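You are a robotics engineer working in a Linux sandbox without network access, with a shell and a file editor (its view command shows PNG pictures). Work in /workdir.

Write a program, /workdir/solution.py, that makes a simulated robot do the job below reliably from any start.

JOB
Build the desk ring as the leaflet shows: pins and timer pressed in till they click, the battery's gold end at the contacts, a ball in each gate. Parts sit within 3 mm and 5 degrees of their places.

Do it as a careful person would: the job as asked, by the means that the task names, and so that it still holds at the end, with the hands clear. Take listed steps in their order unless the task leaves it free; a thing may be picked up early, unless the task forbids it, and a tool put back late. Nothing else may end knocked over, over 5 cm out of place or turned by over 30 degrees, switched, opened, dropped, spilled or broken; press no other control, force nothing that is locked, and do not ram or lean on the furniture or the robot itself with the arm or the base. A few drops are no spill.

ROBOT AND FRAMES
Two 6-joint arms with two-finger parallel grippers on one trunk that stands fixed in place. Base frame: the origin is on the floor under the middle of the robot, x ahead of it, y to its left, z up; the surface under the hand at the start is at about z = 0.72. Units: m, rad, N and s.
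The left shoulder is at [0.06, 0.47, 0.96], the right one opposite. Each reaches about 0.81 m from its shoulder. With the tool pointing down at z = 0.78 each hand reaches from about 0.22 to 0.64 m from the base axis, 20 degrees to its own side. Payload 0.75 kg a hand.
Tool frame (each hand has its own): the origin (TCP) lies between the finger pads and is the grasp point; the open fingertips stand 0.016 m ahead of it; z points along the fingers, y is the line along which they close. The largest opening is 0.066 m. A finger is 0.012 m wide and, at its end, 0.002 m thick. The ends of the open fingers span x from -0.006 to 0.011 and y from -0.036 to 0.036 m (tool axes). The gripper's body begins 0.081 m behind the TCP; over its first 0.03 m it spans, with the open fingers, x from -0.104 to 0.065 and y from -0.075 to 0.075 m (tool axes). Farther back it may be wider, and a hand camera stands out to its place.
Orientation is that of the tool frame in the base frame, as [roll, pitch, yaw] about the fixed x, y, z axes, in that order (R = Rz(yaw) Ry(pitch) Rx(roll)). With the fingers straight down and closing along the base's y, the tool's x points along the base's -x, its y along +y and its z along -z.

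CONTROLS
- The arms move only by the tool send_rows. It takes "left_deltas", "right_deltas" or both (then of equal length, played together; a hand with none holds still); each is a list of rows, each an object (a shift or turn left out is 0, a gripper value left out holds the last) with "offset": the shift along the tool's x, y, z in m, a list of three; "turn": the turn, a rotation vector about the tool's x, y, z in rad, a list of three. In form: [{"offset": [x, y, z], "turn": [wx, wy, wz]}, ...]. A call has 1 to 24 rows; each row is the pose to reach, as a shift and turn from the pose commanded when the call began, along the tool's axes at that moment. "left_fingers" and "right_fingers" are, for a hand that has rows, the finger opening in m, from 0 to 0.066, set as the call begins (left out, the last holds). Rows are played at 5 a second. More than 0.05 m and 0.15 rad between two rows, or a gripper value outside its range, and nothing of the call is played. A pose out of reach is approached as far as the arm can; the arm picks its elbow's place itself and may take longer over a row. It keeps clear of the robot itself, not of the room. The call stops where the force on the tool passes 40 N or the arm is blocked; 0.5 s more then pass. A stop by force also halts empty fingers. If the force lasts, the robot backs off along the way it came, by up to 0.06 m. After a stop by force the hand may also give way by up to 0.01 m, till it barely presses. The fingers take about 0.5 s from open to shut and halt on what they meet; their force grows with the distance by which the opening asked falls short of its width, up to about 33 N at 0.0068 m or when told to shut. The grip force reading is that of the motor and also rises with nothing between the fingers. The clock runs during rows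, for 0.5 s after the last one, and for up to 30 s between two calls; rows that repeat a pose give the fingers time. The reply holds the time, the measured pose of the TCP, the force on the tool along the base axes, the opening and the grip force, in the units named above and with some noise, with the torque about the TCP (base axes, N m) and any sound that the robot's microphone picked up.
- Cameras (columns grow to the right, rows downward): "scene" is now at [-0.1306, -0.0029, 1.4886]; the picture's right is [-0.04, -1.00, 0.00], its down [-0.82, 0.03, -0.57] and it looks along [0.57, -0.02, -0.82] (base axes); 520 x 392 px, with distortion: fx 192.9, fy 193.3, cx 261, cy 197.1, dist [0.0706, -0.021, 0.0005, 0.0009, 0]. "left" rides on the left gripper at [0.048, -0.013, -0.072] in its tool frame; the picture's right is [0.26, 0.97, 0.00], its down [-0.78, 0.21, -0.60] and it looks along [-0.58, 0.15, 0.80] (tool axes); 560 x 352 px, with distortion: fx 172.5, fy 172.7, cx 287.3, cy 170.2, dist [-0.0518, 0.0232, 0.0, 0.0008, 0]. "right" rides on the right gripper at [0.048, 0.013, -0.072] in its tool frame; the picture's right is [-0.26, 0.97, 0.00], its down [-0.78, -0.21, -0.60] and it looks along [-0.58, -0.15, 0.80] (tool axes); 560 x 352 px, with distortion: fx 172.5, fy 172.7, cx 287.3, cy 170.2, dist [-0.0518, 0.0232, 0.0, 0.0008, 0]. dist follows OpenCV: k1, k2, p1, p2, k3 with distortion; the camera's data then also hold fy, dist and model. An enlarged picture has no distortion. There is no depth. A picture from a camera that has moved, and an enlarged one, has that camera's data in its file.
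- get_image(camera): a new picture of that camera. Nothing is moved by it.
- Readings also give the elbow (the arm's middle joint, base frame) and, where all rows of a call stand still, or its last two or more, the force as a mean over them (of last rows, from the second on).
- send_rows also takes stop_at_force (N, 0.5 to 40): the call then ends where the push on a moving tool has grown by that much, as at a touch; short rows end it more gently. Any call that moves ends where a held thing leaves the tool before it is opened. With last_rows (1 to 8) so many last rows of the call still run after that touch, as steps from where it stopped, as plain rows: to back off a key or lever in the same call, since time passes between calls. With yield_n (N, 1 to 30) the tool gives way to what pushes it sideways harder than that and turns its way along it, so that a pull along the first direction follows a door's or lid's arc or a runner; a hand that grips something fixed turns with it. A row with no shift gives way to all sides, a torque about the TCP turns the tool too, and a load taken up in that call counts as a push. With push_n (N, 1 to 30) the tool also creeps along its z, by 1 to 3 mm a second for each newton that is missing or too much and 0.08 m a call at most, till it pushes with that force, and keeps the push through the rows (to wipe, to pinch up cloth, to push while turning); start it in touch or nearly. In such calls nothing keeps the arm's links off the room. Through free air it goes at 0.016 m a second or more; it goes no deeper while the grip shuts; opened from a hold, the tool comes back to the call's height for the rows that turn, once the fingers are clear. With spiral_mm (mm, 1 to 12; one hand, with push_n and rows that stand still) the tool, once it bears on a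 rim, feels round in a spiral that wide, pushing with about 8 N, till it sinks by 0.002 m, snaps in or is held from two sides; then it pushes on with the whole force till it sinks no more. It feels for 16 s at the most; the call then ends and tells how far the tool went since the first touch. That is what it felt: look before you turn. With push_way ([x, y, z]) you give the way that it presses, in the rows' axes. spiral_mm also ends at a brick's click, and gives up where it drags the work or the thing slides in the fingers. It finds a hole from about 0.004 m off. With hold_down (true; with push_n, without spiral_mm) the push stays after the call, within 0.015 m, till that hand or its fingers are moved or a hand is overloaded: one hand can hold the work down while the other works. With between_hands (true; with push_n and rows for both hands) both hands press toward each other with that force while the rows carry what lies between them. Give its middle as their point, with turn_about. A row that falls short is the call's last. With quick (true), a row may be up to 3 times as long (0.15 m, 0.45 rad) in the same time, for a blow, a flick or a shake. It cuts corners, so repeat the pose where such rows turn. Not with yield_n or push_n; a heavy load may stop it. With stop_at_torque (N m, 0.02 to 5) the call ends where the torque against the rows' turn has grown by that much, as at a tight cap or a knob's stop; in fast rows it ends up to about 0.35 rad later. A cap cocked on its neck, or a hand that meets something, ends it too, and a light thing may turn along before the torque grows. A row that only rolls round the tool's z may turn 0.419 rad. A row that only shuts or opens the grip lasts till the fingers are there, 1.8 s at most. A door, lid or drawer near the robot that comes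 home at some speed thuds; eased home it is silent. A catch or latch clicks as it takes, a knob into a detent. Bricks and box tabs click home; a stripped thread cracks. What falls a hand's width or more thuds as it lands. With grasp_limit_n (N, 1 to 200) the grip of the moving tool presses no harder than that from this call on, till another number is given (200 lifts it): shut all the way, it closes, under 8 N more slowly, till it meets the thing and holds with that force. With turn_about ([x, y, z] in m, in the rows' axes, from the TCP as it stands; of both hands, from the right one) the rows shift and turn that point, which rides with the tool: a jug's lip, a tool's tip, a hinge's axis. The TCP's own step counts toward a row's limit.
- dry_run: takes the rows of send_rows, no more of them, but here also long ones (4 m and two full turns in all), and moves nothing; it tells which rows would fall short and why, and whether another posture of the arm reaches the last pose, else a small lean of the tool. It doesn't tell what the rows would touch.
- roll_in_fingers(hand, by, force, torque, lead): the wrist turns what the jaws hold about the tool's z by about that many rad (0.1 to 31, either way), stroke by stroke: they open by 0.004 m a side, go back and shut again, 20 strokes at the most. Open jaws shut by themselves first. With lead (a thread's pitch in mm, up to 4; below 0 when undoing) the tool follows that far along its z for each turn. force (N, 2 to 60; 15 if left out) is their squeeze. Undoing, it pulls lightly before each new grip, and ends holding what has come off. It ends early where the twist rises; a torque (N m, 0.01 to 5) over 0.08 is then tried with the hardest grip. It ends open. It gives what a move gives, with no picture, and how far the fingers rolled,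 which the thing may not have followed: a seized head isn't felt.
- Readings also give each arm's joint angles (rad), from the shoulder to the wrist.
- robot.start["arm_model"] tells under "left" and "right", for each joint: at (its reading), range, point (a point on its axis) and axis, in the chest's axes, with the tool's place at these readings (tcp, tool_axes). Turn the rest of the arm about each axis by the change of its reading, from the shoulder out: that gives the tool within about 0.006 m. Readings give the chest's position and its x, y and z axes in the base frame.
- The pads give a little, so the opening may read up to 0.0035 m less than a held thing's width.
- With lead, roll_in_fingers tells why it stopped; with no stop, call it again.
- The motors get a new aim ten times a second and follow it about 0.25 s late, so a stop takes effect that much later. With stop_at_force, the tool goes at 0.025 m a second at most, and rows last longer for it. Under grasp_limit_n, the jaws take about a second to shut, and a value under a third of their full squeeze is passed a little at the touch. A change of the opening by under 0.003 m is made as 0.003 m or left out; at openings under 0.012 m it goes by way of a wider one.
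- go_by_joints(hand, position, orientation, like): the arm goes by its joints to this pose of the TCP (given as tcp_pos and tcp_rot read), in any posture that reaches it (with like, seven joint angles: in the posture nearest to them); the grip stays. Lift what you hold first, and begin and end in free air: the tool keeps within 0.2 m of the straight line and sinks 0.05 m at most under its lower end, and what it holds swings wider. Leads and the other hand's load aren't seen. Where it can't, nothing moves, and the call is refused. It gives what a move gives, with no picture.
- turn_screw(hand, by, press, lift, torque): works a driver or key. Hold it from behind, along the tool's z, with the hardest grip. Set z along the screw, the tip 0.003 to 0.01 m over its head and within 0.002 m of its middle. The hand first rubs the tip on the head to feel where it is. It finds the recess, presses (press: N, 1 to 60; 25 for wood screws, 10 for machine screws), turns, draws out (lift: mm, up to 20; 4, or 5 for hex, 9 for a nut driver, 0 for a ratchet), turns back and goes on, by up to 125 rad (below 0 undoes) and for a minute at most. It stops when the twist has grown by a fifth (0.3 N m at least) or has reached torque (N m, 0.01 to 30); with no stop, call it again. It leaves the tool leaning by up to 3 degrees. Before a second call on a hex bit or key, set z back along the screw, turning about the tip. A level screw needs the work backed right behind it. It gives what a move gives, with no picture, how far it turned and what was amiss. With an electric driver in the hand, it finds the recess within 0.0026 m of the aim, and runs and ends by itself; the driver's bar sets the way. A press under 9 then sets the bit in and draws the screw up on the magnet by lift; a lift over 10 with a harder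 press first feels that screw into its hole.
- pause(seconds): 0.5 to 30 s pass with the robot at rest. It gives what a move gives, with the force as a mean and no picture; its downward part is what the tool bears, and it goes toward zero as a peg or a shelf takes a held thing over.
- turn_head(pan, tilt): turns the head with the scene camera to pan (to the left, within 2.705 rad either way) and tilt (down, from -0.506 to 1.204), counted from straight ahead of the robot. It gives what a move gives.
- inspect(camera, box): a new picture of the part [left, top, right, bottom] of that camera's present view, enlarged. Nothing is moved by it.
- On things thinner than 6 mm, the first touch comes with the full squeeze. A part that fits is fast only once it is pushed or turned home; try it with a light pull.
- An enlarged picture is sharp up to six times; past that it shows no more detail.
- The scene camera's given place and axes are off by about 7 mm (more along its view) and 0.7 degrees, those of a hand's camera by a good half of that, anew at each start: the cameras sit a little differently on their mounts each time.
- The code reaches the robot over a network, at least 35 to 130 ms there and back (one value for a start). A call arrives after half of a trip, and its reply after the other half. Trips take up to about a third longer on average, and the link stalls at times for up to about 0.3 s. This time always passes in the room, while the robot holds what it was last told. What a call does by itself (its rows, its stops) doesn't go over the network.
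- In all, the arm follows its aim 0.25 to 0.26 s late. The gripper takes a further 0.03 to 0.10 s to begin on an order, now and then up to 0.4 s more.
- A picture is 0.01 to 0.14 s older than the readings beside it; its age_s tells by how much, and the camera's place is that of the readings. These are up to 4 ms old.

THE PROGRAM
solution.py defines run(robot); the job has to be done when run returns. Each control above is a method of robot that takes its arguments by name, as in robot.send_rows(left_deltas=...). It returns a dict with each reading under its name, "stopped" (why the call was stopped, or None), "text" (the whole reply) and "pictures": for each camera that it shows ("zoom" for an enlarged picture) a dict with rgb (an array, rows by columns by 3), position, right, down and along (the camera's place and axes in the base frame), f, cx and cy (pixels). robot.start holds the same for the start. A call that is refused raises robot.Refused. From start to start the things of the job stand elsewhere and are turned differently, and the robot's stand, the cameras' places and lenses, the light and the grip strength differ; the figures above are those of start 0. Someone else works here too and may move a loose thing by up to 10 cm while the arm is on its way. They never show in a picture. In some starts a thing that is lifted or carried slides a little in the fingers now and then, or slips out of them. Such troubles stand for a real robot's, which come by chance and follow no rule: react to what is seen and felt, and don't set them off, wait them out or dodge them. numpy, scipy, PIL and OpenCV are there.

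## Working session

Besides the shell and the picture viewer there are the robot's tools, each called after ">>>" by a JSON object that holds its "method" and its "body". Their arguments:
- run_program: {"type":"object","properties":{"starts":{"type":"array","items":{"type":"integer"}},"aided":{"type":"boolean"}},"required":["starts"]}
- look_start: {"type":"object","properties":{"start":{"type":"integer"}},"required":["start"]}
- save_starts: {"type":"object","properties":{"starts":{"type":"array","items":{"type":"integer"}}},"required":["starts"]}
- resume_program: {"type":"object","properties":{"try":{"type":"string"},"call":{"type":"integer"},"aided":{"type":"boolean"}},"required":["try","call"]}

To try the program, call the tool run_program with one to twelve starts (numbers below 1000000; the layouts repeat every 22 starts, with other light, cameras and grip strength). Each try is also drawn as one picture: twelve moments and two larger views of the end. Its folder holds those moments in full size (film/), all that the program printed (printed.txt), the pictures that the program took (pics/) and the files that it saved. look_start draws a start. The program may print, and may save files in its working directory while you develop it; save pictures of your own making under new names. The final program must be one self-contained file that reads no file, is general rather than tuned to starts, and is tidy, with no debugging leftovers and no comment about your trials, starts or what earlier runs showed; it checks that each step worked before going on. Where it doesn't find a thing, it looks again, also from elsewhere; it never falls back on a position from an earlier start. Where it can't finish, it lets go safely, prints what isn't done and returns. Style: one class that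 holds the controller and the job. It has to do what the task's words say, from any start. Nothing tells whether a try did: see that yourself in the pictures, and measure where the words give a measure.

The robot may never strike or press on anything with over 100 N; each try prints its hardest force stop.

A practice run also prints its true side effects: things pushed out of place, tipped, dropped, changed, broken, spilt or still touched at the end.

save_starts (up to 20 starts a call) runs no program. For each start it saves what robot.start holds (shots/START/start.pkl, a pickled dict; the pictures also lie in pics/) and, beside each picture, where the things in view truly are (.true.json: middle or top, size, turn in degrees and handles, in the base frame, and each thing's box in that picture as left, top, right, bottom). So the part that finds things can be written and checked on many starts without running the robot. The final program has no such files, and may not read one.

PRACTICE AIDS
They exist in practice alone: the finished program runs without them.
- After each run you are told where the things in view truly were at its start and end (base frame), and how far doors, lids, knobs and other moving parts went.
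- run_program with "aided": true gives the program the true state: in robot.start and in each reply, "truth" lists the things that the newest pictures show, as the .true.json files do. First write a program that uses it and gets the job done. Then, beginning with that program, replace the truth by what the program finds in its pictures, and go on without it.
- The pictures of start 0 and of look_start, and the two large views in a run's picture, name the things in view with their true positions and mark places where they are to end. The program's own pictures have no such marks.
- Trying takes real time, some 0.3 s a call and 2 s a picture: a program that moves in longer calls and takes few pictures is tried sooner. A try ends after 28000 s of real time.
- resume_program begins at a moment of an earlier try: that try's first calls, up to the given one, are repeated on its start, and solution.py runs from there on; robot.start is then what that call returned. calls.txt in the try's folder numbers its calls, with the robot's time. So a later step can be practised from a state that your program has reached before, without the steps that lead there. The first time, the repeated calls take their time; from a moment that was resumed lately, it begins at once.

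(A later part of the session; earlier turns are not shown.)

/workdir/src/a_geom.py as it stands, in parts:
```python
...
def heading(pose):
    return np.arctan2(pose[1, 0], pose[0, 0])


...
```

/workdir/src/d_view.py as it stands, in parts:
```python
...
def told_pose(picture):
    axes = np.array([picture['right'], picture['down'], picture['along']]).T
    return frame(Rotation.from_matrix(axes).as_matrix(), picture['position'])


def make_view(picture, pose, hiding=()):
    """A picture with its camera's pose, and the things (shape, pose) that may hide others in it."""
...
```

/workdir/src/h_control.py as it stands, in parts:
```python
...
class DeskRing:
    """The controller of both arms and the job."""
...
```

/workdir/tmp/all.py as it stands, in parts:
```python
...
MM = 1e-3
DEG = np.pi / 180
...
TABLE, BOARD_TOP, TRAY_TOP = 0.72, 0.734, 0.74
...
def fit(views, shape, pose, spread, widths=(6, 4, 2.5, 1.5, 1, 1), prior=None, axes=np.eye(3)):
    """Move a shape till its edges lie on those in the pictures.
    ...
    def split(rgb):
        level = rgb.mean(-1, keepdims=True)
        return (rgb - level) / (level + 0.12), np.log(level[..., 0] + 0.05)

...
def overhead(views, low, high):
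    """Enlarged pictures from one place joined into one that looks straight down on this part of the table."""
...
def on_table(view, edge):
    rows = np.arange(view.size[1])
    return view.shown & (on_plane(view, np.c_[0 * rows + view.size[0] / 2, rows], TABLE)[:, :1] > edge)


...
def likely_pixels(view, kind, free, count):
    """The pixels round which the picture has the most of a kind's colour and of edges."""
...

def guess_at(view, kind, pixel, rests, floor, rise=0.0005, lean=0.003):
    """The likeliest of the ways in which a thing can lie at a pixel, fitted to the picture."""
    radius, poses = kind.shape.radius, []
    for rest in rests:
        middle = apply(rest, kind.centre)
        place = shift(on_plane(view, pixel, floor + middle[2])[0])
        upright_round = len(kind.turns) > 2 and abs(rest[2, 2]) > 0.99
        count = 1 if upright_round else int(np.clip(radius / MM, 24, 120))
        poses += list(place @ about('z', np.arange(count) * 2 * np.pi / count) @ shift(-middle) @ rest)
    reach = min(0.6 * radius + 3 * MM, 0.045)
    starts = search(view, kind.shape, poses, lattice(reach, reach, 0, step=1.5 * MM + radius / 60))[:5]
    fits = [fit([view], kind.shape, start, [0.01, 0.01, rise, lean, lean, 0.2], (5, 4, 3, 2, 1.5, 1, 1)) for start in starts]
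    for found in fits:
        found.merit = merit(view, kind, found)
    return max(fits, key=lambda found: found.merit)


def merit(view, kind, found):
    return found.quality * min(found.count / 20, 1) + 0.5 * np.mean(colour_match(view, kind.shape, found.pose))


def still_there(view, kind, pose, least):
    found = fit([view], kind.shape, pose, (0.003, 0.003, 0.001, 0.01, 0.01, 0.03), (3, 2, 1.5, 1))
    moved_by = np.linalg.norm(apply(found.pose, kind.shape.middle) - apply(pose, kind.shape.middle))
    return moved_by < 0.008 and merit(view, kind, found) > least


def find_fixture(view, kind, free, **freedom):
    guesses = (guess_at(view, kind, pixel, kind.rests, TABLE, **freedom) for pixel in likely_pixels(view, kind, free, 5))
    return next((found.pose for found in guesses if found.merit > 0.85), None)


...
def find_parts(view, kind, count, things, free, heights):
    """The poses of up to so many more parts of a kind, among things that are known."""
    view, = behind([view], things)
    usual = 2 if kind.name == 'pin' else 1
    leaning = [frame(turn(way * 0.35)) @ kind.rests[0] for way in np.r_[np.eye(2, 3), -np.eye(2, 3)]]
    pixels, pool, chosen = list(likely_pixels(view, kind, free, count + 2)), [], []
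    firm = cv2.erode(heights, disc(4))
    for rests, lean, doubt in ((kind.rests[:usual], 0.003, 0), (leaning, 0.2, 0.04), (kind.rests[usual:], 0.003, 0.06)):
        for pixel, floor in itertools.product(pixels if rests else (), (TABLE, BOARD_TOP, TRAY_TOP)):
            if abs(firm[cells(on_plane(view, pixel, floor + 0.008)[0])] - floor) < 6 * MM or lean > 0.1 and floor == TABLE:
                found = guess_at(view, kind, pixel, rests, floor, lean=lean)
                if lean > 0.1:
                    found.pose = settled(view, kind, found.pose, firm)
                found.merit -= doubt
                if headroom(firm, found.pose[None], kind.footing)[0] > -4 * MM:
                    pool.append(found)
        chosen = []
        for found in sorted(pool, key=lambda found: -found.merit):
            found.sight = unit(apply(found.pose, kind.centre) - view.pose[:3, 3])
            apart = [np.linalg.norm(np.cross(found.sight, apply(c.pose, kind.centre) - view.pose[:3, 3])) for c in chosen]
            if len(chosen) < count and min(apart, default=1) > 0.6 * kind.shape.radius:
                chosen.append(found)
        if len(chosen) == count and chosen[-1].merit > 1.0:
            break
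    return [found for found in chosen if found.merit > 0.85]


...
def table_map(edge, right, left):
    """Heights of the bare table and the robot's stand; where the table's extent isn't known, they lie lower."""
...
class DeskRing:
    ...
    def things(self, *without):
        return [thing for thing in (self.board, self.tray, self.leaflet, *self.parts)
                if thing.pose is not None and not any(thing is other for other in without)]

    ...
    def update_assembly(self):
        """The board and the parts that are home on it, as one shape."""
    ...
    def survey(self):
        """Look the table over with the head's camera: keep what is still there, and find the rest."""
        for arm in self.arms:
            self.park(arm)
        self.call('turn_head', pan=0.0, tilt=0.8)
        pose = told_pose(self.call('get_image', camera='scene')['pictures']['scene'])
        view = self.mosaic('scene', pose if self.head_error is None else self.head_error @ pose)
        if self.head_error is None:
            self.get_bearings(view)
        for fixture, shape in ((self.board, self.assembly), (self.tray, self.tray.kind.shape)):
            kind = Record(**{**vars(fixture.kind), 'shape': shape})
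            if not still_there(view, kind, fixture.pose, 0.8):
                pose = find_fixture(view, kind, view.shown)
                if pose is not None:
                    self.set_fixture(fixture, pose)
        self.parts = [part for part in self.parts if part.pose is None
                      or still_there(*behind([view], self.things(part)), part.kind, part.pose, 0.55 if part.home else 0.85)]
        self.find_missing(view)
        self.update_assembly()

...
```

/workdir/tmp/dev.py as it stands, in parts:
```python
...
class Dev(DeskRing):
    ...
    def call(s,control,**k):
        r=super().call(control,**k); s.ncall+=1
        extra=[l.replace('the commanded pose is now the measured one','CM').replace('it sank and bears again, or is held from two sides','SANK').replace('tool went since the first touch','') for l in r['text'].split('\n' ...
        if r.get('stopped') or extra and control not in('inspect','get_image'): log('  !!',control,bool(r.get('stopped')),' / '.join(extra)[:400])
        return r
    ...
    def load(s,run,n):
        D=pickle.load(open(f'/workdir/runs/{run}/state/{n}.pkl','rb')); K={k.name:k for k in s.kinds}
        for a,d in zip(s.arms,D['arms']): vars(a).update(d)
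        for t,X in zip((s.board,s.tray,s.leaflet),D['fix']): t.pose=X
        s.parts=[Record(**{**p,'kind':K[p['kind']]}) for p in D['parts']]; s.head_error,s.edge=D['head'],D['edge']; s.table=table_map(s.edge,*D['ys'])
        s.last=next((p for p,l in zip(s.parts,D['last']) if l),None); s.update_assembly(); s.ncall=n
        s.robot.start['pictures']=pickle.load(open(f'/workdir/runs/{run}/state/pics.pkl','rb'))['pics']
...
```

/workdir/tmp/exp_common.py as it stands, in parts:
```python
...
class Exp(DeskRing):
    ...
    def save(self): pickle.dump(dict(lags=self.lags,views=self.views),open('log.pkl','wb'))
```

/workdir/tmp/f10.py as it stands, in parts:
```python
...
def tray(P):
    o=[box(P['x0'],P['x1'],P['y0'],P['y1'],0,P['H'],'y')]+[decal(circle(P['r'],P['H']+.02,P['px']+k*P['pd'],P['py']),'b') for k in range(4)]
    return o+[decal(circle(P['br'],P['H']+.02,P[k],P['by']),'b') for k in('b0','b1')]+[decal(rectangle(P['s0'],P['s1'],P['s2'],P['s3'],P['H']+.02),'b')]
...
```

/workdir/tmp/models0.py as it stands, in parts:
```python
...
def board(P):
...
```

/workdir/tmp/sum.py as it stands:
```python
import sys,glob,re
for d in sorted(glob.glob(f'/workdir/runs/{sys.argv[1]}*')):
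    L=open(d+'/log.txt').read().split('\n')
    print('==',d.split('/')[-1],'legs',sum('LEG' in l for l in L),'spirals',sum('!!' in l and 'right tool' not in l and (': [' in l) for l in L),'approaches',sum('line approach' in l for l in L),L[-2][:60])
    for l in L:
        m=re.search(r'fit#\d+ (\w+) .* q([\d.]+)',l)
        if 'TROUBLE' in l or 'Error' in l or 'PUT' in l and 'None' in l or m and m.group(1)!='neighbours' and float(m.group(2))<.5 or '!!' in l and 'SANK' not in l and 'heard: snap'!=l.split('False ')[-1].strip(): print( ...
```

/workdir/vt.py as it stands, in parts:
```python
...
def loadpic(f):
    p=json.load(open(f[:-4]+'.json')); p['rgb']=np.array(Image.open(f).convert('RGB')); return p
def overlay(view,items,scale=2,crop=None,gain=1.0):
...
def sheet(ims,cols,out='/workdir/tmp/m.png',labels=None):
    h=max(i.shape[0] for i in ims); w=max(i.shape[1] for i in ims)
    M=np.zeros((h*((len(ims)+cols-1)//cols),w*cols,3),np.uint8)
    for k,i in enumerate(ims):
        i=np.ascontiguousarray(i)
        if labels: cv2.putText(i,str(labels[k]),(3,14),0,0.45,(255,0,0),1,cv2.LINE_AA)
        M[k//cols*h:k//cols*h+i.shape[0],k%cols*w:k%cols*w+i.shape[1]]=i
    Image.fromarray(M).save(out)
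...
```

>>> {"method": "run_program", "body": {"starts": [22,23,24,25,26], "aided": true}}

```text
start 22: the program ran to its end; ended at 808 s after 513 calls; force stops 0; side effects: none; picture: runs/021_start22/film.png
truly, at the start (base frame, m): ring board middle [0.513, -0.058, 0.732], turned -88.0 degrees; coil block middle [0.663, -0.323, 0.743], turned -24.0 degrees; gate block middle [0.507, -0.302, 0.735], turned -94.0 degrees; coil block middle [0.492, -0.413, 0.743], turned -90.0 degrees; gate block middle [0.652, -0.475, 0.735], turned 59.0 degrees; grey ring curve middle [0.354, 0.29, 0.734], turned 103.0 degrees; green ring curve middle [0.479, 0.17, 0.734], turned -97.0 degrees; grey ring curve middle [0.705, 0.232, 0.734], turned 6.0 degrees; green ring curve middle [0.541, 0.366, 0.734], turned 66.0 degrees; runner ball middle [0.308, -0.24, 0.728], turned 101.0 degrees; runner ball middle [0.332, -0.289, 0.728], turned 8.0 degrees; battery pack middle [0.576, 0.151, 0.729], turned -41.0 degrees; ring pin middle [0.416, -0.233, 0.74], turned -89.0 degrees; ring pin middle [0.581, -0.296, 0.728], turned -145.0 degrees; ring pin middle [0.418, -0.329, 0.74], turned -89.0 degrees; ring pin middle [0.419, -0.377, 0.74], turned -89.0 degrees
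truly, at the end (base frame, m): ring board middle [0.405, -0.06, 0.732], turned -90.0 degrees; coil block middle [0.308, -0.059, 0.757], turned -90.0 degrees; gate block middle [0.405, 0.037, 0.749], turned -180.0 degrees; coil block middle [0.502, -0.06, 0.757], turned 90.0 degrees; gate block middle [0.405, -0.157, 0.749], turned 180.0 degrees; grey ring curve middle [0.325, 0.021, 0.748], turned 45.0 degrees; green ring curve middle [0.325, -0.141, 0.748], turned 135.0 degrees; grey ring curve middle [0.486, -0.141, 0.748], turned -135.0 degrees; green ring curve middle [0.486, 0.021, 0.748], turned -45.0 degrees; runner ball middle [0.331, -0.289, 0.728], turned 8.0 degrees; battery pack middle [0.37, -0.06, 0.743], turned -90.0 degrees; ring pin middle [0.304, -0.161, 0.743], turned 175.0 degrees; ring pin middle [0.505, -0.16, 0.742], turned -24.0 degrees; ring pin middle [0.506, 0.041, 0.743], turned 78.0 degrees; ring pin middle [0.304, 0.041, 0.742], turned -93.0 degrees; lap timer middle [0.437, -0.06, 0.748], turned -90.0 degrees
413 Looking again: no hand can get a ball to its place.
425 Looking again: no hand can get a ball to its place.
436 Looking again: no hand can get a ball to its place.
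447 Looking again: no hand can get a ball to its place.
458 Looking again: no hand can get a ball to its place.
469 Looking again: no hand can get a ball to its place.
480 Looking again: no hand can get a ball to its place.
491 Looking again: no hand can get a ball to its place.
502 Looking again: no hand can get a ball to its place.
513 Looking again: no hand can get a ball to its place.
Not done: ball.
calls 513 cpu 108 MB 505 undone ['ball']

start 23: the program ran to its end; ended at 419 s after 257 calls; force stops 1, the hardest at 40 N; side effects: none; picture: runs/021_start23/film.png
truly, at the start (base frame, m): ring board middle [0.556, 0.105, 0.732], turned -83.0 degrees; coil block middle [0.66, -0.148, 0.743], turned -28.0 degrees; gate block middle [0.577, -0.123, 0.735], turned -81.0 degrees; coil block middle [0.69, -0.323, 0.743], turned -55.0 degrees; gate block middle [0.585, -0.272, 0.735], turned 146.0 degrees; grey ring curve middle [0.443, 0.363, 0.734], turned 90.0 degrees; green ring curve middle [0.546, 0.324, 0.734], turned -98.0 degrees; grey ring curve middle [0.654, 0.325, 0.734], turned 85.0 degrees; green ring curve middle [0.613, 0.526, 0.734], turned -108.0 degrees; runner ball middle [0.414, -0.1, 0.747], turned -89.0 degrees; runner ball middle [0.408, -0.173, 0.748], turned -28.0 degrees; battery pack middle [0.386, 0.547, 0.729], turned 108.0 degrees; ring pin middle [0.52, -0.095, 0.728], turned -97.0 degrees; ring pin middle [0.516, -0.162, 0.728], turned 131.0 degrees; ring pin middle [0.466, -0.171, 0.74], turned -89.0 degrees; ring pin middle [0.581, -0.348, 0.728], turned -94.0 degrees
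truly, at the end (base frame, m): ring board middle [0.477, 0.116, 0.732], turned -81.0 degrees; coil block middle [0.66, -0.148, 0.743], turned -28.0 degrees; gate block middle [0.577, -0.123, 0.735], turned -81.0 degrees; coil block middle [0.69, -0.323, 0.743], turned -55.0 degrees; gate block middle [0.585, -0.272, 0.735], turned 146.0 degrees; grey ring curve middle [0.443, 0.363, 0.734], turned 90.0 degrees; green ring curve middle [0.546, 0.324, 0.734], turned -98.0 degrees; grey ring curve middle [0.654, 0.325, 0.734], turned 85.0 degrees; green ring curve middle [0.613, 0.526, 0.734], turned -108.0 degrees; runner ball middle [0.408, -0.173, 0.748], turned -28.0 degrees; battery pack middle [0.386, 0.547, 0.729], turned 108.0 degrees; ring pin middle [0.52, -0.095, 0.728], turned -97.0 degrees; ring pin middle [0.516, -0.162, 0.728], turned 131.0 degrees; ring pin middle [0.466, -0.171, 0.74], turned -89.0 degrees; lap timer middle [0.413, -0.302, 0.735], turned 156.0 degrees
47 Looking again: the left arm was stopped: stopped in row 2 (left hand): the force on the tool passed its limit at 40 N (the readings are from after the stop); the commanded pose is now the measured one.
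63 Looking again: the board is not where it was.
78 Looking again: the board is not where it was.
94 Looking again: the board is not where it was.
121 Looking again: the left hand does not see the board well.
148 Looking again: the left hand does not see the board well.
175 Looking again: the left hand does not see the board well.
202 Looking again: the left hand does not see the board well.
229 Looking again: the left hand does not see the board well.
256 Looking again: the left hand does not see the board well.
Not done: coil block, gate block, grey curve, green curve, pin, timer, battery, ball.
calls 257 cpu 119 MB 524 undone ['coil block', 'gate block', 'grey curve', 'green curve', 'pin', 'timer', 'battery', 'ball']

start 24: the program ran to its end; ended at 1062 s after 597 calls; force stops 0; side effects: none; picture: runs/021_start24/film.png
truly, at the start (base frame, m): ring board middle [0.571, 0.113, 0.732], turned -84.0 degrees; coil block middle [0.658, -0.129, 0.743], turned -78.0 degrees; gate block middle [0.589, -0.332, 0.735], turned 153.0 degrees; coil block middle [0.711, -0.238, 0.743], turned -49.0 degrees; gate block middle [0.588, -0.161, 0.735], turned -95.0 degrees; grey ring curve middle [0.395, 0.384, 0.734], turned 56.0 degrees; green ring curve middle [0.556, 0.35, 0.734], turned 113.0 degrees; grey ring curve middle [0.761, 0.387, 0.734], turned -35.0 degrees; green ring curve middle [0.615, 0.543, 0.734], turned -164.0 degrees; runner ball middle [0.364, -0.065, 0.728], turned 61.0 degrees; runner ball middle [0.37, -0.196, 0.728], turned -152.0 degrees; battery pack middle [0.376, 0.1, 0.729], turned 107.0 degrees; ring pin middle [0.397, 0.031, 0.728], turned 127.0 degrees; ring pin middle [0.478, -0.147, 0.74], turned -92.0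 degrees; ring pin middle [0.476, -0.195, 0.74], turned -92.0 degrees; ring pin middle [0.597, -0.261, 0.728], turned -79.0 degrees
truly, at the end (base frame, m): ring board middle [0.423, 0.116, 0.731], turned -90.0 degrees; coil block middle [0.52, 0.116, 0.757], turned -89.0 degrees; gate block middle [0.423, 0.02, 0.747], turned 180.0 degrees; coil block middle [0.326, 0.117, 0.755], turned 90.0 degrees; gate block middle [0.423, 0.214, 0.747], turned 180.0 degrees; grey ring curve middle [0.503, 0.036, 0.748], turned -135.0 degrees; green ring curve middle [0.503, 0.197, 0.748], turned -45.0 degrees; grey ring curve middle [0.343, 0.197, 0.746], turned 45.0 degrees; green ring curve middle [0.343, 0.037, 0.746], turned 135.0 degrees; runner ball middle [0.37, -0.196, 0.728], turned -152.0 degrees; battery pack middle [0.57, -0.05, 0.729], turned 165.0 degrees; ring pin middle [0.505, -0.034, 0.728], turned 44.0 degrees; ring pin middle [0.322, 0.016, 0.745], turned -62.0 degrees; ring pin middle [0.524, 0.017, 0.748], turned 45.0 degrees; ring pin middle [0.323, 0.217, 0.747], turned 34.0 degrees; lap timer middle [0.425, -0.264, 0.744], turned -92.0 degrees
497 Looking again: no hand can get a pin to its place.
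509 Looking again: no hand can get a pin to its place.
520 Looking again: no hand can get a pin to its place.
531 Looking again: no hand can get a pin to its place.
542 Looking again: no hand can get a pin to its place.
553 Looking again: no hand can get a pin to its place.
564 Looking again: no hand can get a pin to its place.
575 Looking again: no hand can get a pin to its place.
586 Looking again: no hand can get a pin to its place.
597 Looking again: no hand can get a pin to its place.
Not done: pin, timer, battery, ball.
calls 597 cpu 215 MB 560 undone ['pin', 'timer', 'battery', 'ball']

start 25: the program ran to its end; ended at 1012 s after 568 calls; force stops 0; side effects: none; picture: runs/021_start25/film.png
truly, at the start (base frame, m): ring board middle [0.476, 0.052, 0.732], turned -90.0 degrees; coil block middle [0.645, -0.242, 0.743], turned 131.0 degrees; gate block middle [0.564, -0.14, 0.735], turned -85.0 degrees; coil block middle [0.693, -0.337, 0.743], turned 144.0 degrees; gate block middle [0.543, -0.285, 0.735], turned 66.0 degrees; grey ring curve middle [0.368, 0.282, 0.734], turned -76.0 degrees; green ring curve middle [0.481, 0.284, 0.734], turned -94.0 degrees; grey ring curve middle [0.585, 0.288, 0.734], turned 87.0 degrees; green ring curve middle [0.598, 0.472, 0.734], turned 128.0 degrees; runner ball middle [0.356, -0.201, 0.748], turned 150.0 degrees; runner ball middle [0.321, -0.22, 0.728], turned -52.0 degrees; battery pack middle [0.368, 0.454, 0.729], turned -107.0 degrees; ring pin middle [0.47, -0.148, 0.728], turned -99.0 degrees; ring pin middle [0.41, -0.171, 0.74], turned -95.0 degrees; ring pin middle [0.465, -0.287, 0.728], turned 45.0 degrees; ring pin middle [0.533, -0.366, 0.728], turned -20.0 degrees
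truly, at the end (base frame, m): ring board middle [0.411, 0.058, 0.732], turned -90.0 degrees; coil block middle [0.508, 0.058, 0.757], turned 91.0 degrees; gate block middle [0.412, -0.04, 0.748], turned 1.0 degrees; coil block middle [0.314, 0.057, 0.757], turned -89.0 degrees; gate block middle [0.41, 0.154, 0.748], turned 1.0 degrees; grey ring curve middle [0.493, -0.022, 0.748], turned -135.0 degrees; green ring curve middle [0.331, -0.024, 0.748], turned 135.0 degrees; grey ring curve middle [0.33, 0.138, 0.748], turned 45.0 degrees; green ring curve middle [0.491, 0.139, 0.748], turned -44.0 degrees; runner ball middle [0.41, 0.154, 0.76], turned -158.0 degrees; battery pack middle [0.376, 0.057, 0.743], turned -90.0 degrees; ring pin middle [0.31, 0.157, 0.742], turned 104.0 degrees; ring pin middle [0.311, -0.044, 0.742], turned 139.0 degrees; ring pin middle [0.511, 0.159, 0.742], turned 62.0 degrees; ring pin middle [0.512, -0.042, 0.742], turned -57.0 degrees; lap timer middle [0.443, 0.058, 0.748], turned -90.0 degrees
365 Looking again: a pin is nowhere to be seen.
463 Looking again: the left arm was stopped: stopped in row 7 (left hand): the held thing left the tool; the commanded pose is now the measured one.
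476 Looking again: a battery has slipped out.
The desk ring is built.
calls 568 cpu 150 MB 530 undone []

start 26: the program ran to its end; ended at 1030 s after 583 calls; force stops 0; side effects: none; picture: runs/021_start26/film.png
truly, at the start (base frame, m): ring board middle [0.45, 0.113, 0.732], turned -89.0 degrees; coil block middle [0.633, -0.172, 0.743], turned -102.0 degrees; gate block middle [0.502, -0.121, 0.735], turned -121.0 degrees; coil block middle [0.509, -0.299, 0.743], turned 2.0 degrees; gate block middle [0.459, -0.217, 0.735], turned -94.0 degrees; grey ring curve middle [0.334, 0.324, 0.734], turned -80.0 degrees; green ring curve middle [0.475, 0.351, 0.734], turned -104.0 degrees; grey ring curve middle [0.658, 0.414, 0.734], turned -69.0 degrees; green ring curve middle [0.465, 0.538, 0.734], turned 87.0 degrees; runner ball middle [0.274, -0.015, 0.728], turned 40.0 degrees; runner ball middle [0.259, -0.123, 0.728], turned -8.0 degrees; battery pack middle [0.29, 0.463, 0.729], turned -13.0 degrees; ring pin middle [0.425, -0.067, 0.728], turned 14.0 degrees; ring pin middle [0.37, -0.133, 0.74], turned -90.0 degrees; ring pin middle [0.37, -0.181, 0.74], turned -90.0 degrees; ring pin middle [0.522, -0.216, 0.728], turned 53.0 degrees
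truly, at the end (base frame, m): ring board middle [0.367, 0.131, 0.732], turned -90.0 degrees; coil block middle [0.464, 0.131, 0.757], turned 90.0 degrees; gate block middle [0.367, 0.034, 0.748], turned -180.0 degrees; coil block middle [0.27, 0.131, 0.757], turned -90.0 degrees; gate block middle [0.368, 0.228, 0.749], turned -1.0 degrees; grey ring curve middle [0.447, 0.05, 0.748], turned -135.0 degrees; green ring curve middle [0.448, 0.211, 0.748], turned -45.0 degrees; grey ring curve middle [0.287, 0.212, 0.748], turned 45.0 degrees; green ring curve middle [0.286, 0.051, 0.748], turned 135.0 degrees; runner ball middle [0.368, 0.228, 0.76], turned -109.0 degrees; battery pack middle [0.334, 0.13, 0.743], turned -90.0 degrees; ring pin middle [0.468, 0.231, 0.743], turned 29.0 degrees; ring pin middle [0.266, 0.031, 0.743], turned 13.0 degrees; ring pin middle [0.467, 0.03, 0.742], turned -40.0 degrees; ring pin middle [0.267, 0.232, 0.742], turned 180.0 degrees; lap timer middle [0.399, 0.131, 0.749], turned -90.0 degrees
76 Looking again: the fingers did not close on what they were to take.
248 Looking again: something is in the way of the left hand.
265 Looking again: something is in the way of the left hand.
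466 Looking again: the pin did not click.
The desk ring is built.
calls 583 cpu 131 MB 547 undone []
```

```bash
cd /workdir; python tmp/sum.py 021 | grep -v "no hand can\|does not see" | cut -c1-140; head -c 2600 runs/021_start23/log.txt | cut -c1-200 | tail -n +2
```

```text
   [152 46s] PUT grey curve seat None [ 35.3 102.8 -14.6][   0.4   -0.7 -164.9]
   [303 67s] PUT pin seat None [-101.1  -88.7    8. ][-23.2 -87.8   0.1]
   [378 81s] PUT battery seat None [0.1 1.8 1.4][ 1.6 -1.   0.3]
== 021_start23 legs 0 spirals 0 approaches 5 [257 119s]   travel left [ 300.  600. 1030.] [ 1.8 -1.2 -1.9
   [47 38s]   !! send_rows True stops so far: 1, the hardest at 40 N / stopped in row 2 (left hand): the force on the tool passed its limit 
   [47 38s] TROUBLE the left arm was stopped: stopped in row 2 (left hand): the force on the tool passed its limit at 40 N (the readings are
   [48 38s]   !! send_rows False stops so far: 1, the hardest at 40 N
   [49 38s]   !! send_rows False stops so far: 1, the hardest at 40 N
   [50 38s]   !! go_by_joints False stops so far: 1, the hardest at 40 N
   [51 38s]   !! turn_head False stops so far: 1, the hardest at 40 N
   [62 46s]   !! send_rows False stops so far: 1, the hardest at 40 N
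   [63 47s]   fit#2 fixture board q0.17 n450 [-12.6  12.3  -0.3][-0.   0.   2.2]
   [63 47s] TROUBLE the board is not where it was
   [64 47s]   !! send_rows False stops so far: 1, the hardest at 40 N
   [65 47s]   !! turn_head False stops so far: 1, the hardest at 40 N
   [76 54s]   !! send_rows False stops so far: 1, the hardest at 40 N
   [77 54s]   !! send_rows False stops so far: 1, the hardest at 40 N
   [78 55s]   fit#3 fixture board q0.18 n450 [-13.6  13.9   0.2][-0.  0.  4.]
   [78 55s] TROUBLE the board is not where it was
   [79 55s]   !! send_rows False stops so far: 1, the hardest at 40 N
   [80 55s]   !! send_rows False stops so far: 1, the hardest at 40 N
   [81 55s]   !! turn_head False stops so far: 1, the hardest at 40 N
   [92 62s]   !! send_rows False stops so far: 1, the hardest at 40 N
   [93 62s]   !! send_rows False stops so far: 1, the hardest at 40 N
   [94 62s]   fit#4 fixture board q0.15 n450 [-12.5  13.    1. ][-0.   0.   3.8]
   [94 62s] TROUBLE the board is not where it was
   [95 62s]   !! send_rows False stops so far: 1, the hardest at 40 N
   [96 62s]   !! turn_head False stops so far: 1, the hardest at 40 N
   [109 70s]   !! send_rows False stops so far: 1, the hardest at 40 N
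   [111 70s]   !! send_rows False stops so far: 1, the hardest at 40 N
   [113 70s]   !! send_rows False stops so far: 1, the hardest at 40 N
   [115 71s]   !! send_rows False stops so far: 1, the hardest at 40 N
   [116 71s]   !! send_rows False stops so far: 1, the hardest at 40 N
   [118 71s]   !! send_rows False stops so far: 1, the hardest at 40 N
   [120 71s]   !! send_rows False stops so far: 1, the hardest at 40 N
   [122 71s]   !! send_rows False stops so far: 1, the hardest at 40 N
   [123 71s]   !! turn_head False stops so far: 1, the hardest at 40 N
   [136 80s]   !! send_rows False stops so far: 1, the hardest at 40 N
   [138 80s]   !! send_rows False stops so far: 1, the hardest at 40 N
   [140 80s]   !! send_rows False stops so far: 1, the hardest at 40 N
   [142 80s]   !! send_rows False stops so far: 1, the hardest at 40 N
   [143 80s]   !! send_rows False stops so far: 1, the hardest at 40 N
   [145 81s]   !! send_rows False stops so far: 1, the hardest at 40 N
   [147 81s]   !! send_rows False stops so far: 1, the hardest at 40 N
   [149 81s]   !! send_rows False stops so far: 1, the hardest at 40 N
   [150 81s]   !! turn_head False stops so far: 1, the hardest at 40 N
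   [163 89s]   !! send_rows False stops so far: 1, the hardest at 40 N
   [165 89s]   !! send_rows False stops so far: 1, the hardest at 40 N
   [167 89s]   !! send_rows False stops so far: 1, the hardest at 40 N
   [169 90s]   !! send_rows False stops so far: 1, the hardest at 40 N
   [170 90s]   !! send_rows False stops so far: 1, the hardest at 40 N
   [172 90s]   !! send_rows False stops so far: 1, the hardest at 40 N
   [174 90s]   !! send_rows False stops so far: 1, the hardest at 40 N
   [176 90s]   !! send_rows False stops so far: 1, the hardest at 40 N
   [177 90s]   !! turn_head False stops so far: 1, the hardest at 40 N
   [190 98s]   !! send_rows False stops so far: 1, the hardest at 40 N
   [192 99s]   !! send_rows False stops so far: 1, the hardest at 40 N
   [194 99s]   !! send_rows False stops so far: 1, the hardest at 40 N
   [196 99s]   !! send_rows False stops so far: 1, the hardest at 40 N
   [197 99s]   !! send_rows False stops so far: 1, the hardest at 40 N
   [199 99s]   !! send_rows False stops so far: 1, the hardest at 40 N
   [201 100s]   !! send_rows False stops so far: 1, the hardest at 40 N
   [203 100s]   !! send_rows False stops so far: 1, the hardest at 40 N
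   [204 100s]   !! turn_head False stops so far: 1, the hardest at 40 N
   [217 108s]   !! send_rows False stops so far: 1, the hardest at 40 N
   [219 108s]   !! send_rows False stops so far: 1, the hardest at 40 N
   [221 108s]   !! send_rows False stops so far: 1, the hardest at 40 N
   [223 109s]   !! send_rows False stops so far: 1, the hardest at 40 N
   [224 109s]   !! send_rows False stops so far: 1, the hardest at 40 N
   [226 109s]   !! send_rows False stops so far: 1, the hardest at 40 N
   [228 109s]   !! send_rows False stops so far: 1, the hardest at 40 N
   [230 109s]   !! send_rows False stops so far: 1, the hardest at 40 N
   [231 109s]   !! turn_head False stops so far: 1, the hardest at 40 N
   [244 117s]   !! send_rows False stops so far: 1, the hardest at 40 N
   [246 117s]   !! send_rows False stops so far: 1, the hardest at 40 N
   [248 118s]   !! send_rows False stops so far: 1, the hardest at 40 N
   [250 118s]   !! send_rows False stops so far: 1, the hardest at 40 N
   [251 118s]   !! send_rows False stops so far: 1, the hardest at 40 N
   [253 118s]   !! send_rows False stops so far: 1, the hardest at 40 N
   [255 118s]   !! send_rows False stops so far: 1, the hardest at 40 N
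   [257 119s]   !! send_rows False stops so far: 1, the hardest at 40 N
   [58 38s] PUT battery seat None [  34.2 -158.5  -15.8][  -2.3   -1.6 -110.2]
   [73 51s] PUT pin seat None [-103.3  -42.4  -11.6][-90.8  -3.7  -3.8]
   [87 62s] PUT pin seat None [ 28.6 -37.4 -12.9][60.4 66.2 -4.7]
   [114 67s] PUT coil block seat None [-71.8 -57.9  -0.9][-0.5 -0.8 75. ]
   [152 72s] PUT coil block seat None [ 16.1 -73.9   0. ][-0.3 -0.3 30.3]
   [208 78s] PUT gate block seat None [-79.8  22.5   0.3][ 0.2  0.1 45.3]
   [250 82s]   fit#55 part grey curve q0.49 n450 [-1.   2.2  0.9][ 0.7 -0.   0.6]
   [347 108s] PUT pin seat None [  30.7 -152.8  -12.2][-90.1   0.5  -0. ]
   [367 121s] PUT pin seat None [  49.2 -155.8  -12.7][-64.1 -63.2   0.6]
   [389 134s] PUT pin seat None [  52.1 -153.1  -12.5][-63.3 -64.5  -0. ]
   [410 147s] PUT pin seat None [  50.6 -153.5  -12.7][-63.2 -64.1  -0.3]
   [434 160s] PUT pin seat None [  50.7 -153.6  -12.6][-63.3 -63.8  -0.5]
   [459 173s] PUT pin seat None [  50.  -154.1  -12.6][-64.  -63.1   0.5]
   [480 185s] PUT pin seat None [  49.8 -153.   -12.8][-63.3 -63.9  -0.4]
   [497 192s]   fit#140 fixture board q0.42 n644 [-0.2  0.2 -0.6][ 0.2 -0.1 -0.1]
== 021_start25 legs 24 spirals 3 approaches 85 [568 150s] SURVEY edge 0.296 board [411.7  66. ] -89 missing
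   [63 44s] PUT coil block seat None [ 34.3 -59.4  -0.4][-0.5 -0.7 73.9]
   [116 50s] PUT gate block seat None [-81.   13.4   0.7][ -0.2   0.3 -30.6]
   [169 55s] PUT grey curve seat None [ 51.  228.6 -13.7][  0.2   0.4 149.3]
   [256 71s] PUT pin seat None [ 73.1 -69.5   8.4][63.6 64.8 -1.2]
   [289 84s] PUT pin seat None [ 52.6 -84.8   8.8][-91.2  -0.8  -0.9]
   [325 99s] PUT pin seat None [95.5 43.4  1.4][-90.2  -0.4  -2.5]
   [365 118s] TROUBLE a pin is nowhere to be seen
   [463 133s]   !! send_rows True stopped in row 7 (left hand): the held thing left the tool; CM
   [463 133s] TROUBLE the left arm was stopped: stopped in row 7 (left hand): the held thing left the tool; the commanded pose is now the me
   [476 136s] TROUBLE a battery has slipped out
   [520 143s]   !! send_rows False the right : [-0.0057, -0.0025, 0.001]
   [539 145s] PUT ball seat None [ -3.6  46.2 -20.5][ 58.   28.3 146. ]
== 021_start26 legs 24 spirals 1 approaches 90 [583 131s] SURVEY edge 0.255 board [377.2 133.5] -90 missing
   [76 38s] TROUBLE the fingers did not close on what they were to take
   [104 45s] PUT coil block seat None [ 22.8 -90.1  -0.7][-0.4 -0.9 89.3]
   [161 51s] PUT gate block seat None [ -43.1 -139.3    6.5][ 0.3 -0.1 89.8]
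   [248 60s] TROUBLE something is in the way of the left hand
   [265 63s] TROUBLE something is in the way of the left hand
   [281 66s]   fit#64 hold green curve q0.32 n450 [-1.9 -0.3 -9. ][ 11.7 -20.1  -3.1]
   [286 66s] PUT green curve seat None [ 19.8 161.  -13.6][-0.8  0.1 69.1]
   [337 83s] PUT pin seat None [ -95.3 -116.8   -0.6][ 0.3  0.4 -1.3]
   [384 92s] PUT pin seat None [  99.5 -112.7   -0.5][ 0.5 -0.2 -6.2]
   [421 102s] PUT pin seat None [  68.2 -195.6    8.3][-87.2 -23.5  -0.6]
   [466 112s] TROUBLE the pin did not click
   [492 120s]   fit#119 part timer q0.43 n276 [ 2.7  2.6 -0.2][-0.  -0.3  0.1]
   [504 120s] PUT timer seat None [ -74.3 -223.2    3.4][  1.3   2.  179.7]
[15 35s] cam right True
[17 35s]   travel right [458.8  -9.6 894. ] [ -0.1  -0.8 -12.1][-0.9  0.4  0. ]
[19 36s]   travel right [529.3 -58.  864. ] [ 1.5 -0.8 -3.6][ 0.  -0.3 -0.2]
[21 36s]   travel right [402.4  27.5 864. ] [-0.3 -0.1 -4.2][-0.3  0.5  0.1]
[24 36s]   travel right [470.5   0.8 874. ] [0.9 2.7 2.8][ 0.5 -0.5  0.1]
[25 36s] arm right [-20.   -1.7  -0.9  41.4   5.4  27.1  -1.6   7.8   1.7]
[27 37s] cam left True
[29 37s]   travel right [ 300. -600. 1030.] [-0.4 -1.7 -6.6][0.5 1.  0.1]
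[30 37s]   travel left [458.8 230.4 894. ] [-3.5  1.2 -2.4][-0.2 -0.1  0.1]
[32 37s]   travel left [538.8 270.4 864. ] [2.3 0.5 0.8][-0.  -0.2  0.3]
[34 37s]   travel left [438.8 140.4 864. ] [-1.9  0.9 -6. ][ 0.4  0.4 -0.1]
[37 37s]   travel left [478.8 210.4 874. ] [-1.1  0.1 -6.1][0.2 0.5 0.2]
[38 38s] arm left [-8.1 -0.1 -0.2 -9.7 30.  11.1  4.   0.6  0.4]
[40 38s]   travel left [525.  107.8 813.9] [ 0.2 -0.1 -0.2][-0.   0.1 -0.2]
[41 38s]   fit#1 fixture board q0.75 n450 [ 0.2 -0.  -0.2][ 0.  -0.   0.1]
[42 38s]   line approach [ 2.2 -1.2  6.6][-0.3 -0.3 -0.4] F [-4.9  4.2  8.8] w49.5 
[43 38s]   line approach [ 1.4  0.9 -4.7][0.3 0.2 0.1] F [ 1.2 -1.3 -1.9] w49.0 
[44 38s]   line approach [ 3.5 -2.6 12.1][-0.6 -0.5 -0.1] F [-6.   6.3 12. ] w49.5 
[45 38s]   line approach [-2.3  0.8 -5.5][ 0.3  0.3 -0. ] F [ 0.2 -0.1 -1.3] w49.0 
[46 38s]   line approach [ 4.7 -3.2 18. ][-1.2 -1.  -0.2] F [-7.6  7.5 18.3] w49.8 
[47 38s]   !! send_rows True stops so far: 1, the hardest at 40 N / stopped in row 2 (left hand): the force on the tool passed its limit at 40 N (the readings are from after the stop); CM
[47 38s] TROUBLE the left arm was stopped: stopped in row 2 (left hand): the force on the tool passed its limit at 40 N (the readings are from after the stop); the commanded pose is now the measured o
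[48 38s]   !! send_rows False stops so far: 1, the hardest at 40 N
[48 38s]   line travel [ 0.1  1.3 -1.7][0.6 0.3 0.1] F [ 0.2 -0.5 -2. ] w36.5 
[49 38s]   !! send_rows False stops so far: 1, the hardest at 40 N
[50 38s]   !! go_by_joints False stops so far: 1, the hardest at 40 N
[50 38s]   travel left
```

```bash
cd /workdir; sed -i "s/'left joints','right joints'/'left joints','right joints','stops so far'/" tmp/dev.py; grep SURVEY runs/021_start23/log.txt | cut -c1-330 | head -4; sed -n '51,61p' runs/021_start23/calls.txt | tr '\n' ';'; ls runs/021_start23/pics | head -50 | tr '\n' ' '
```

```text
[13 35s] SURVEY edge 0.347 board [558.8 110.4] -83 missing [] [('gree', 610, 534, 720), ('gree', 542, 331, 720), ('coil', 693, -318, 720), ('coil', 663, -142, 720), ('gate', 580, -117, 720), ('gate', 588, -266, 720), ('batt', 388, 552, 720), ('time', 418, -291, 726), ('grey', 451, 369, 720), ('grey', 662, 331, 720), ('pin', 520,
[61 46s] SURVEY edge 0.347 board [559.  110.4] -83 missing [] [('gree', 610, 534, 720), ('gree', 542, 331, 720), ('coil', 693, -318, 720), ('coil', 663, -142, 720), ('gate', 580, -117, 720), ('gate', 588, -266, 720), ('batt', 388, 552, 720), ('time', 418, -291, 726), ('grey', 451, 369, 720), ('grey', 662, 331, 720), ('pin', 520,
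[75 54s] SURVEY edge 0.347 board [559.  110.4] -83 missing [] [('gree', 610, 534, 720), ('gree', 542, 331, 720), ('coil', 693, -318, 720), ('coil', 663, -142, 720), ('gate', 580, -117, 720), ('gate', 588, -266, 720), ('batt', 388, 552, 720), ('time', 418, -291, 726), ('grey', 451, 369, 720), ('grey', 662, 331, 720), ('pin', 520,
[91 62s] SURVEY edge 0.347 board [559.  110.4] -83 missing [] [('gree', 610, 534, 720), ('gree', 542, 331, 720), ('coil', 693, -318, 720), ('coil', 663, -142, 720), ('gate', 580, -117, 720), ('gate', 588, -266, 720), ('batt', 388, 552, 720), ('time', 418, -291, 726), ('grey', 451, 369, 720), ('grey', 662, 331, 720), ('pin', 520,
51 116.6 s turn_head;52 116.7 s get_image;53 116.7 s inspect;54 116.8 s inspect;55 116.9 s inspect;56 117.0 s inspect;57 117.0 s inspect;58 117.2 s inspect;59 117.2 s inspect;60 117.3 s inspect;61 117.4 s inspect;000_left.json 000_left.png 000_right.json 000_right.png 000_scene.json 000_scene.png 005_scene.json 005_scene.png 006_zoom.json 006_zoom.png 007_zoom.json 007_zoom.png 008_zoom.json 008_zoom.png 009_zoom.json 009_zoom.png 010_zoom.json 010_zoom.png 011_zoom.json 011_zoom.png 012_zoom.json 012_zoom.png 013_zoom.json 013_zoom.png 014_zoom.json 014_zoom.png 015_right.json 015_right.png 017_zoom.json 017_zoom.png 021_right.json 021_right.png 023_right.json 023_right.png 026_right.json 026_right.png 030_right.json 030_right.png 031_left.json 031_left.png 032_zoom.json 032_zoom.png 037_left.json 037_left.png 040_left.json 040_left.png 043_left.json 043_left.png 047_left.json 047_left.png 
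```

```bash
cd /workdir; cat >> vt.py <<'EOF'
def loadjob(run,n=None):
    "offline controller with the state dumped at call n (the last one before n)"
    d=glob.glob(f'/workdir/runs/{run}*')[0]; ns=sorted(int(f.split('/')[-1][:-4]) for f in glob.glob(d+'/state/[0-9]*.pkl')); n=max(k for k in ns if n is None or k<=n)
    D=pickle.load(open(f'{d}/state/{n}.pkl','rb')); s=DeskRing(Record(start={})); K={k.name:k for k in s.kinds}
    for a,x in zip(s.arms,D['arms']): vars(a).update(x)
    for t,X in zip((s.board,s.tray,s.leaflet),D['fix']): t.pose=X
    s.parts=[Record(**{**p,'kind':K[p['kind']]}) for p in D['parts']]; s.head_error,s.edge=D['head'],D['edge']; s.table=table_map(s.edge,*D['ys'])
    s.last=next((p for p,l in zip(s.parts,D['last']) if l),None); s.update_assembly(); s.K=K; s.dir=d; s.n=n; return s
def surveys(d):
    out=[]; cur=None
    for f in sorted(glob.glob(d+'/pics/*.png'),key=lambda f:int(f.split('/')[-1].split('_')[0])):
        if f.endswith('scene.png'): cur=[f]; out.append(cur)
        elif f.endswith('zoom.png') and cur is not None and json.load(open(f[:-4]+'.json'))['position'][2]>1.3: cur.append(f)
        else: cur=None
    return [c for c in out if len(c)>3]
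def surveyview(s,k):
    c=surveys(s.dir)[k]; pose=s.head_error@told_pose(loadpic(c[0]))
    v=overhead([make_view(loadpic(f),pose) for f in c[1:]],np.array([0.2,-0.68]),np.array([0.95,0.68])); v.rgb=v.tone.clip(0,255).astype(np.uint8); return v
EOF
python - <<'EOF'
from vt import *
s=loadjob('021_start23',61); v=surveyview(s,1); k=s.board.kind
print(still_there(v,k,s.board.pose,.8))
f=fit([v],k.shape,s.board.pose,(0.003, 0.003, 0.001, 0.01, 0.01, 0.03), (3, 2, 1.5, 1)); print(f.quality,merit(v,k,f))
it=[]
for px in likely_pixels(v,k,v.shown,5):
    g=guess_at(v,k,px,k.rests,TABLE); print(px,g.pose[:3,3],heading(g.pose)/DEG,g.quality,g.merit); it.append((k.shape,g.pose))
Image.fromarray(cv2.resize(overlay(v,it[:1]+[(k.shape,s.board.pose)],1),None,fx=.8,fy=.8,interpolation=cv2.INTER_AREA)).save('tmp/m.png')
EOF
```

```text
False
0.06706950228860706 0.3225790874307427
(629, 596) [0.4119 0.1113 0.734 ] 98.98459055324055 0.36759887128284807 0.748920003465923
(0, 763) [0.27   0.6282 0.734 ] -132.13457528642704 0.10413943212236065 0.3891761152049412
(472, 737) [0.2977 0.207  0.734 ] 120.42298524293957 0.10624061125174963 0.4306099821890971
(675, 802) [0.2668 0.1117 0.734 ] -134.65985720811418 0.09103097679525786 0.3613727009525912
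(200, 831) [0.2166 0.4528 0.734 ] -89.86757149389518 0.23769351428391855 0.42010871654393594
```

View /workdir/tmp/m.png

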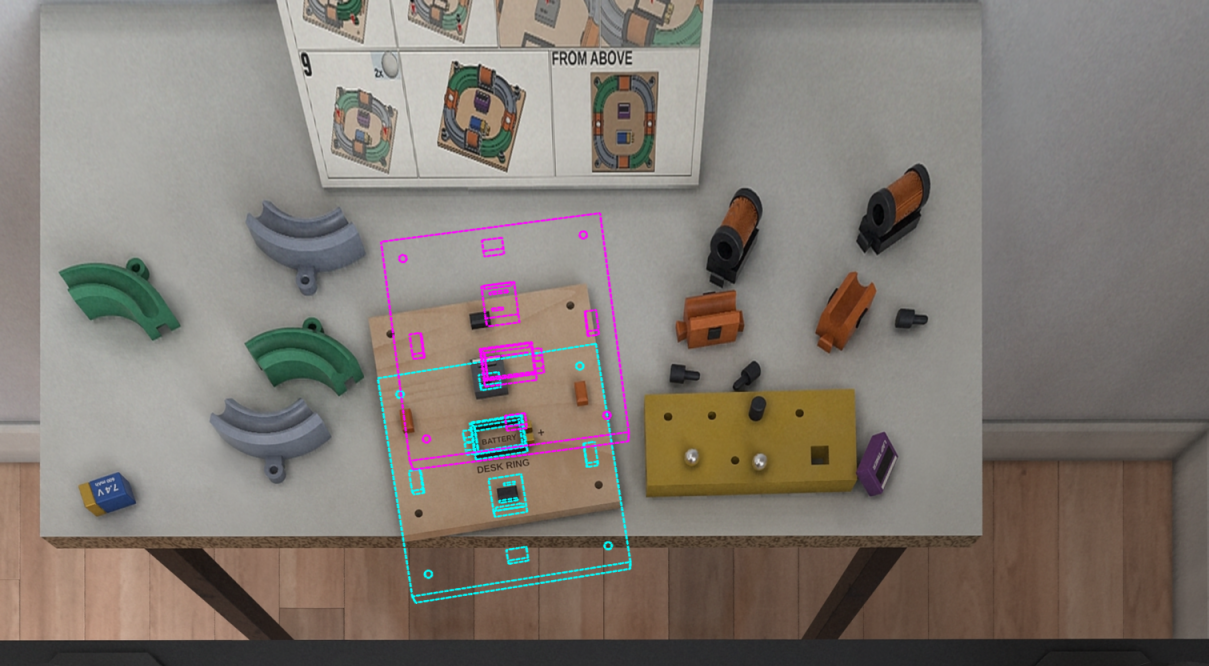

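```bash
cd /workdir; cat > tmp/e5.py <<'EOF'
from tmp.ed import *
rep('e',"def guess_at(view, kind, pixel, rests, floor, rise=0.0005, lean=0.003):","def guess_at(view, kind, pixel, rests, floor, reach, rise=0.0005, lean=0.003):",
"    reach = min(0.6 * radius + 3 * MM, 0.045)\n","",
"""    guesses = (guess_at(view, kind, pixel, kind.rests, TABLE, **freedom) for pixel in likely_pixels(view, kind, free, 5))
""","""    guesses = (guess_at(view, kind, pixel, kind.rests, TABLE, reach, **freedom)
               for pixel in likely_pixels(view, kind, free, 4) for reach in (0.04, 0.09))
""","found = guess_at(view, kind, pixel, rests, floor, lean=lean)","found = guess_at(view, kind, pixel, rests, floor, 0.6 * kind.shape.radius + 3 * MM, lean=lean)")
rep('i',"pose = find_fixture(view, kind, view.shown)\n                if pose is not None","pose = find_fixture(view, kind, on_table(view, self.edge))\n                if pose is not None")
EOF
python tmp/e5.py; python - <<'EOF'
from vt import *
import time
s=loadjob('021_start23',61); v=surveyview(s,1); k=s.board.kind
for free in (v.shown,on_table(v,s.edge)):
    t=time.time(); print(find_fixture(v,k,free)[:3,3],time.time()-t)
s=loadjob('021_start22'); v=surveyview(s,1); print(s.edge,s.tray.pose[:3,3],heading(s.tray.pose)/DEG,[(p.kind.name,p.pose[:3,3]) for p in s.parts if not p.home])
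a=overlay(v,[(t.kind.shape,t.pose) for t in s.things() if t.seat is None],1)[430:800,600:1300]
s=loadjob('021_start24'); v=surveyview(s,1); print(s.edge,s.tray.pose[:3,3],[(p.kind.name,p.pose[:3,3]) for p in s.parts if not p.home])
b=overlay(v,[(t.kind.shape,t.pose) for t in s.things() if t.seat is None],1)[380:750,450:1150]
sheet([a,b],2)
EOF
grep "LEG pin\|PUT pin" runs/021_start24/log.txt | cut -c1-150 | tail -22
```

```text
[0.4789 0.1219 0.734 ] 4.504091024398804
[0.4789 0.1219 0.734 ] 0.9499266147613525
0.2995013026975526 [ 0.3946 -0.3107  0.7199] -89.60809338981902 [('ball', array([ 0.3387, -0.2782,  0.728 ]))]
0.3349710176672108 [ 0.4445 -0.1879  0.72  ] [('battery', array([ 0.5617, -0.046 ,  0.7182])), ('timer', array([ 0.413 , -0.2569,  0.7399])), ('pin', array([0.5158, 0.0224, 0.7321])), ('pin', array([ 0.4883, -0.0195,  0.7275])), ('pin', array([0.3132, 0.0181, 0.7313])), ('pin', array([0.3122, 0.2201, 0.7308])), ('ball', array([ 0.355, -0.062,  0.728])), ('ball', array([ 0.3612, -0.1932,  0.728 ]))]
[332 107s] LEG pin right cost 10.8 from [ 588.4 -276.4  728. ] tilt 8 w 15.6 hold [11.9  0.  22.9] to [ 350.  -151.4  728. ]
[347 108s] PUT pin seat None [  30.7 -152.8  -12.2][-90.1   0.5  -0. ]
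[347 114s] LEG pin left cost 9.0 from [ 344.8 -150.   728.3] tilt 38 w 15.6 hold [ 9.5  0.  35.8] to [314.3 220.2 732.1]
[351 120s] LEG pin right cost 10.5 from [ 351.4 -154.5  727.2] tilt 1 w 15.6 hold [12.   0.  24.5] to [ 376.6 -146.6  728. ]
[367 121s] PUT pin seat None [  49.2 -155.8  -12.7][-64.1 -63.2   0.6]
[367 126s] LEG pin left cost 8.5 from [ 374.9 -148.2  727.8] tilt 45 w 15.6 hold [ 8.5  0.  33. ] to [314.3 220.2 732.1]
[373 132s] LEG pin right cost 10.3 from [ 380.7 -152.5  727.7] tilt 1 w 15.6 hold [-12.    0.   24.5] to [ 376.6 -146.6  728. ]
[389 134s] PUT pin seat None [  52.1 -153.1  -12.5][-63.3 -64.5  -0. ]
[389 139s] LEG pin left cost 8.4 from [ 377.9 -145.4  728.2] tilt 45 w 15.6 hold [ 8.5  0.  33. ] to [314.3 220.2 732.1]
[394 145s] LEG pin right cost 10.5 from [ 382.7 -148.7  727.2] tilt 0 w 15.6 hold [12.   0.  24.5] to [ 376.6 -146.6  728. ]
[410 147s] PUT pin seat None [  50.6 -153.5  -12.7][-63.2 -64.1  -0.3]
[410 152s] LEG pin left cost 8.3 from [ 376.4 -145.9  727.8] tilt 45 w 15.6 hold [ 8.5  0.  33. ] to [314.3 220.2 732.1]
[416 158s] LEG pin right cost 10.6 from [ 382.2 -149.6  726.9] tilt 0 w 15.6 hold [12.   0.  24.5] to [ 376.6 -146.6  728. ]
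[434 160s] PUT pin seat None [  50.7 -153.6  -12.6][-63.3 -63.8  -0.5]
[434 165s] LEG pin left cost 8.2 from [ 376.4 -146.1  727.8] tilt 45 w 15.6 hold [ 8.5  0.  33. ] to [314.3 220.2 732.1]
[439 171s] LEG pin right cost 10.4 from [ 381.9 -149.7  727.3] tilt 0 w 15.6 hold [12.   0.  24.5] to [ 376.6 -146.6  728. ]
[459 173s] PUT pin seat None [  50.  -154.1  -12.6][-64.  -63.1   0.5]
[459 178s] LEG pin left cost 8.2 from [ 375.8 -146.5  727.9] tilt 45 w 15.6 hold [ 8.5  0.  33. ] to [314.3 220.2 732.1]
[464 184s] LEG pin right cost 10.6 from [ 381.6 -150.   727. ] tilt 1 w 15.6 hold [12.   0.  24.5] to [ 376.6 -146.6  728. ]
[480 185s] PUT pin seat None [  49.8 -153.   -12.8][-63.3 -63.9  -0.4]
[480 190s] LEG pin left cost 9.0 from [ 375.5 -145.5  727.7] tilt 37 w 15.6 hold [-9.5  0.  35.8] to [314.3 220.2 732.1]
[497 193s] PUT pin seat 2 [-0.3  0.3  6.7][ 0.9 -1.1 -2.4]
```

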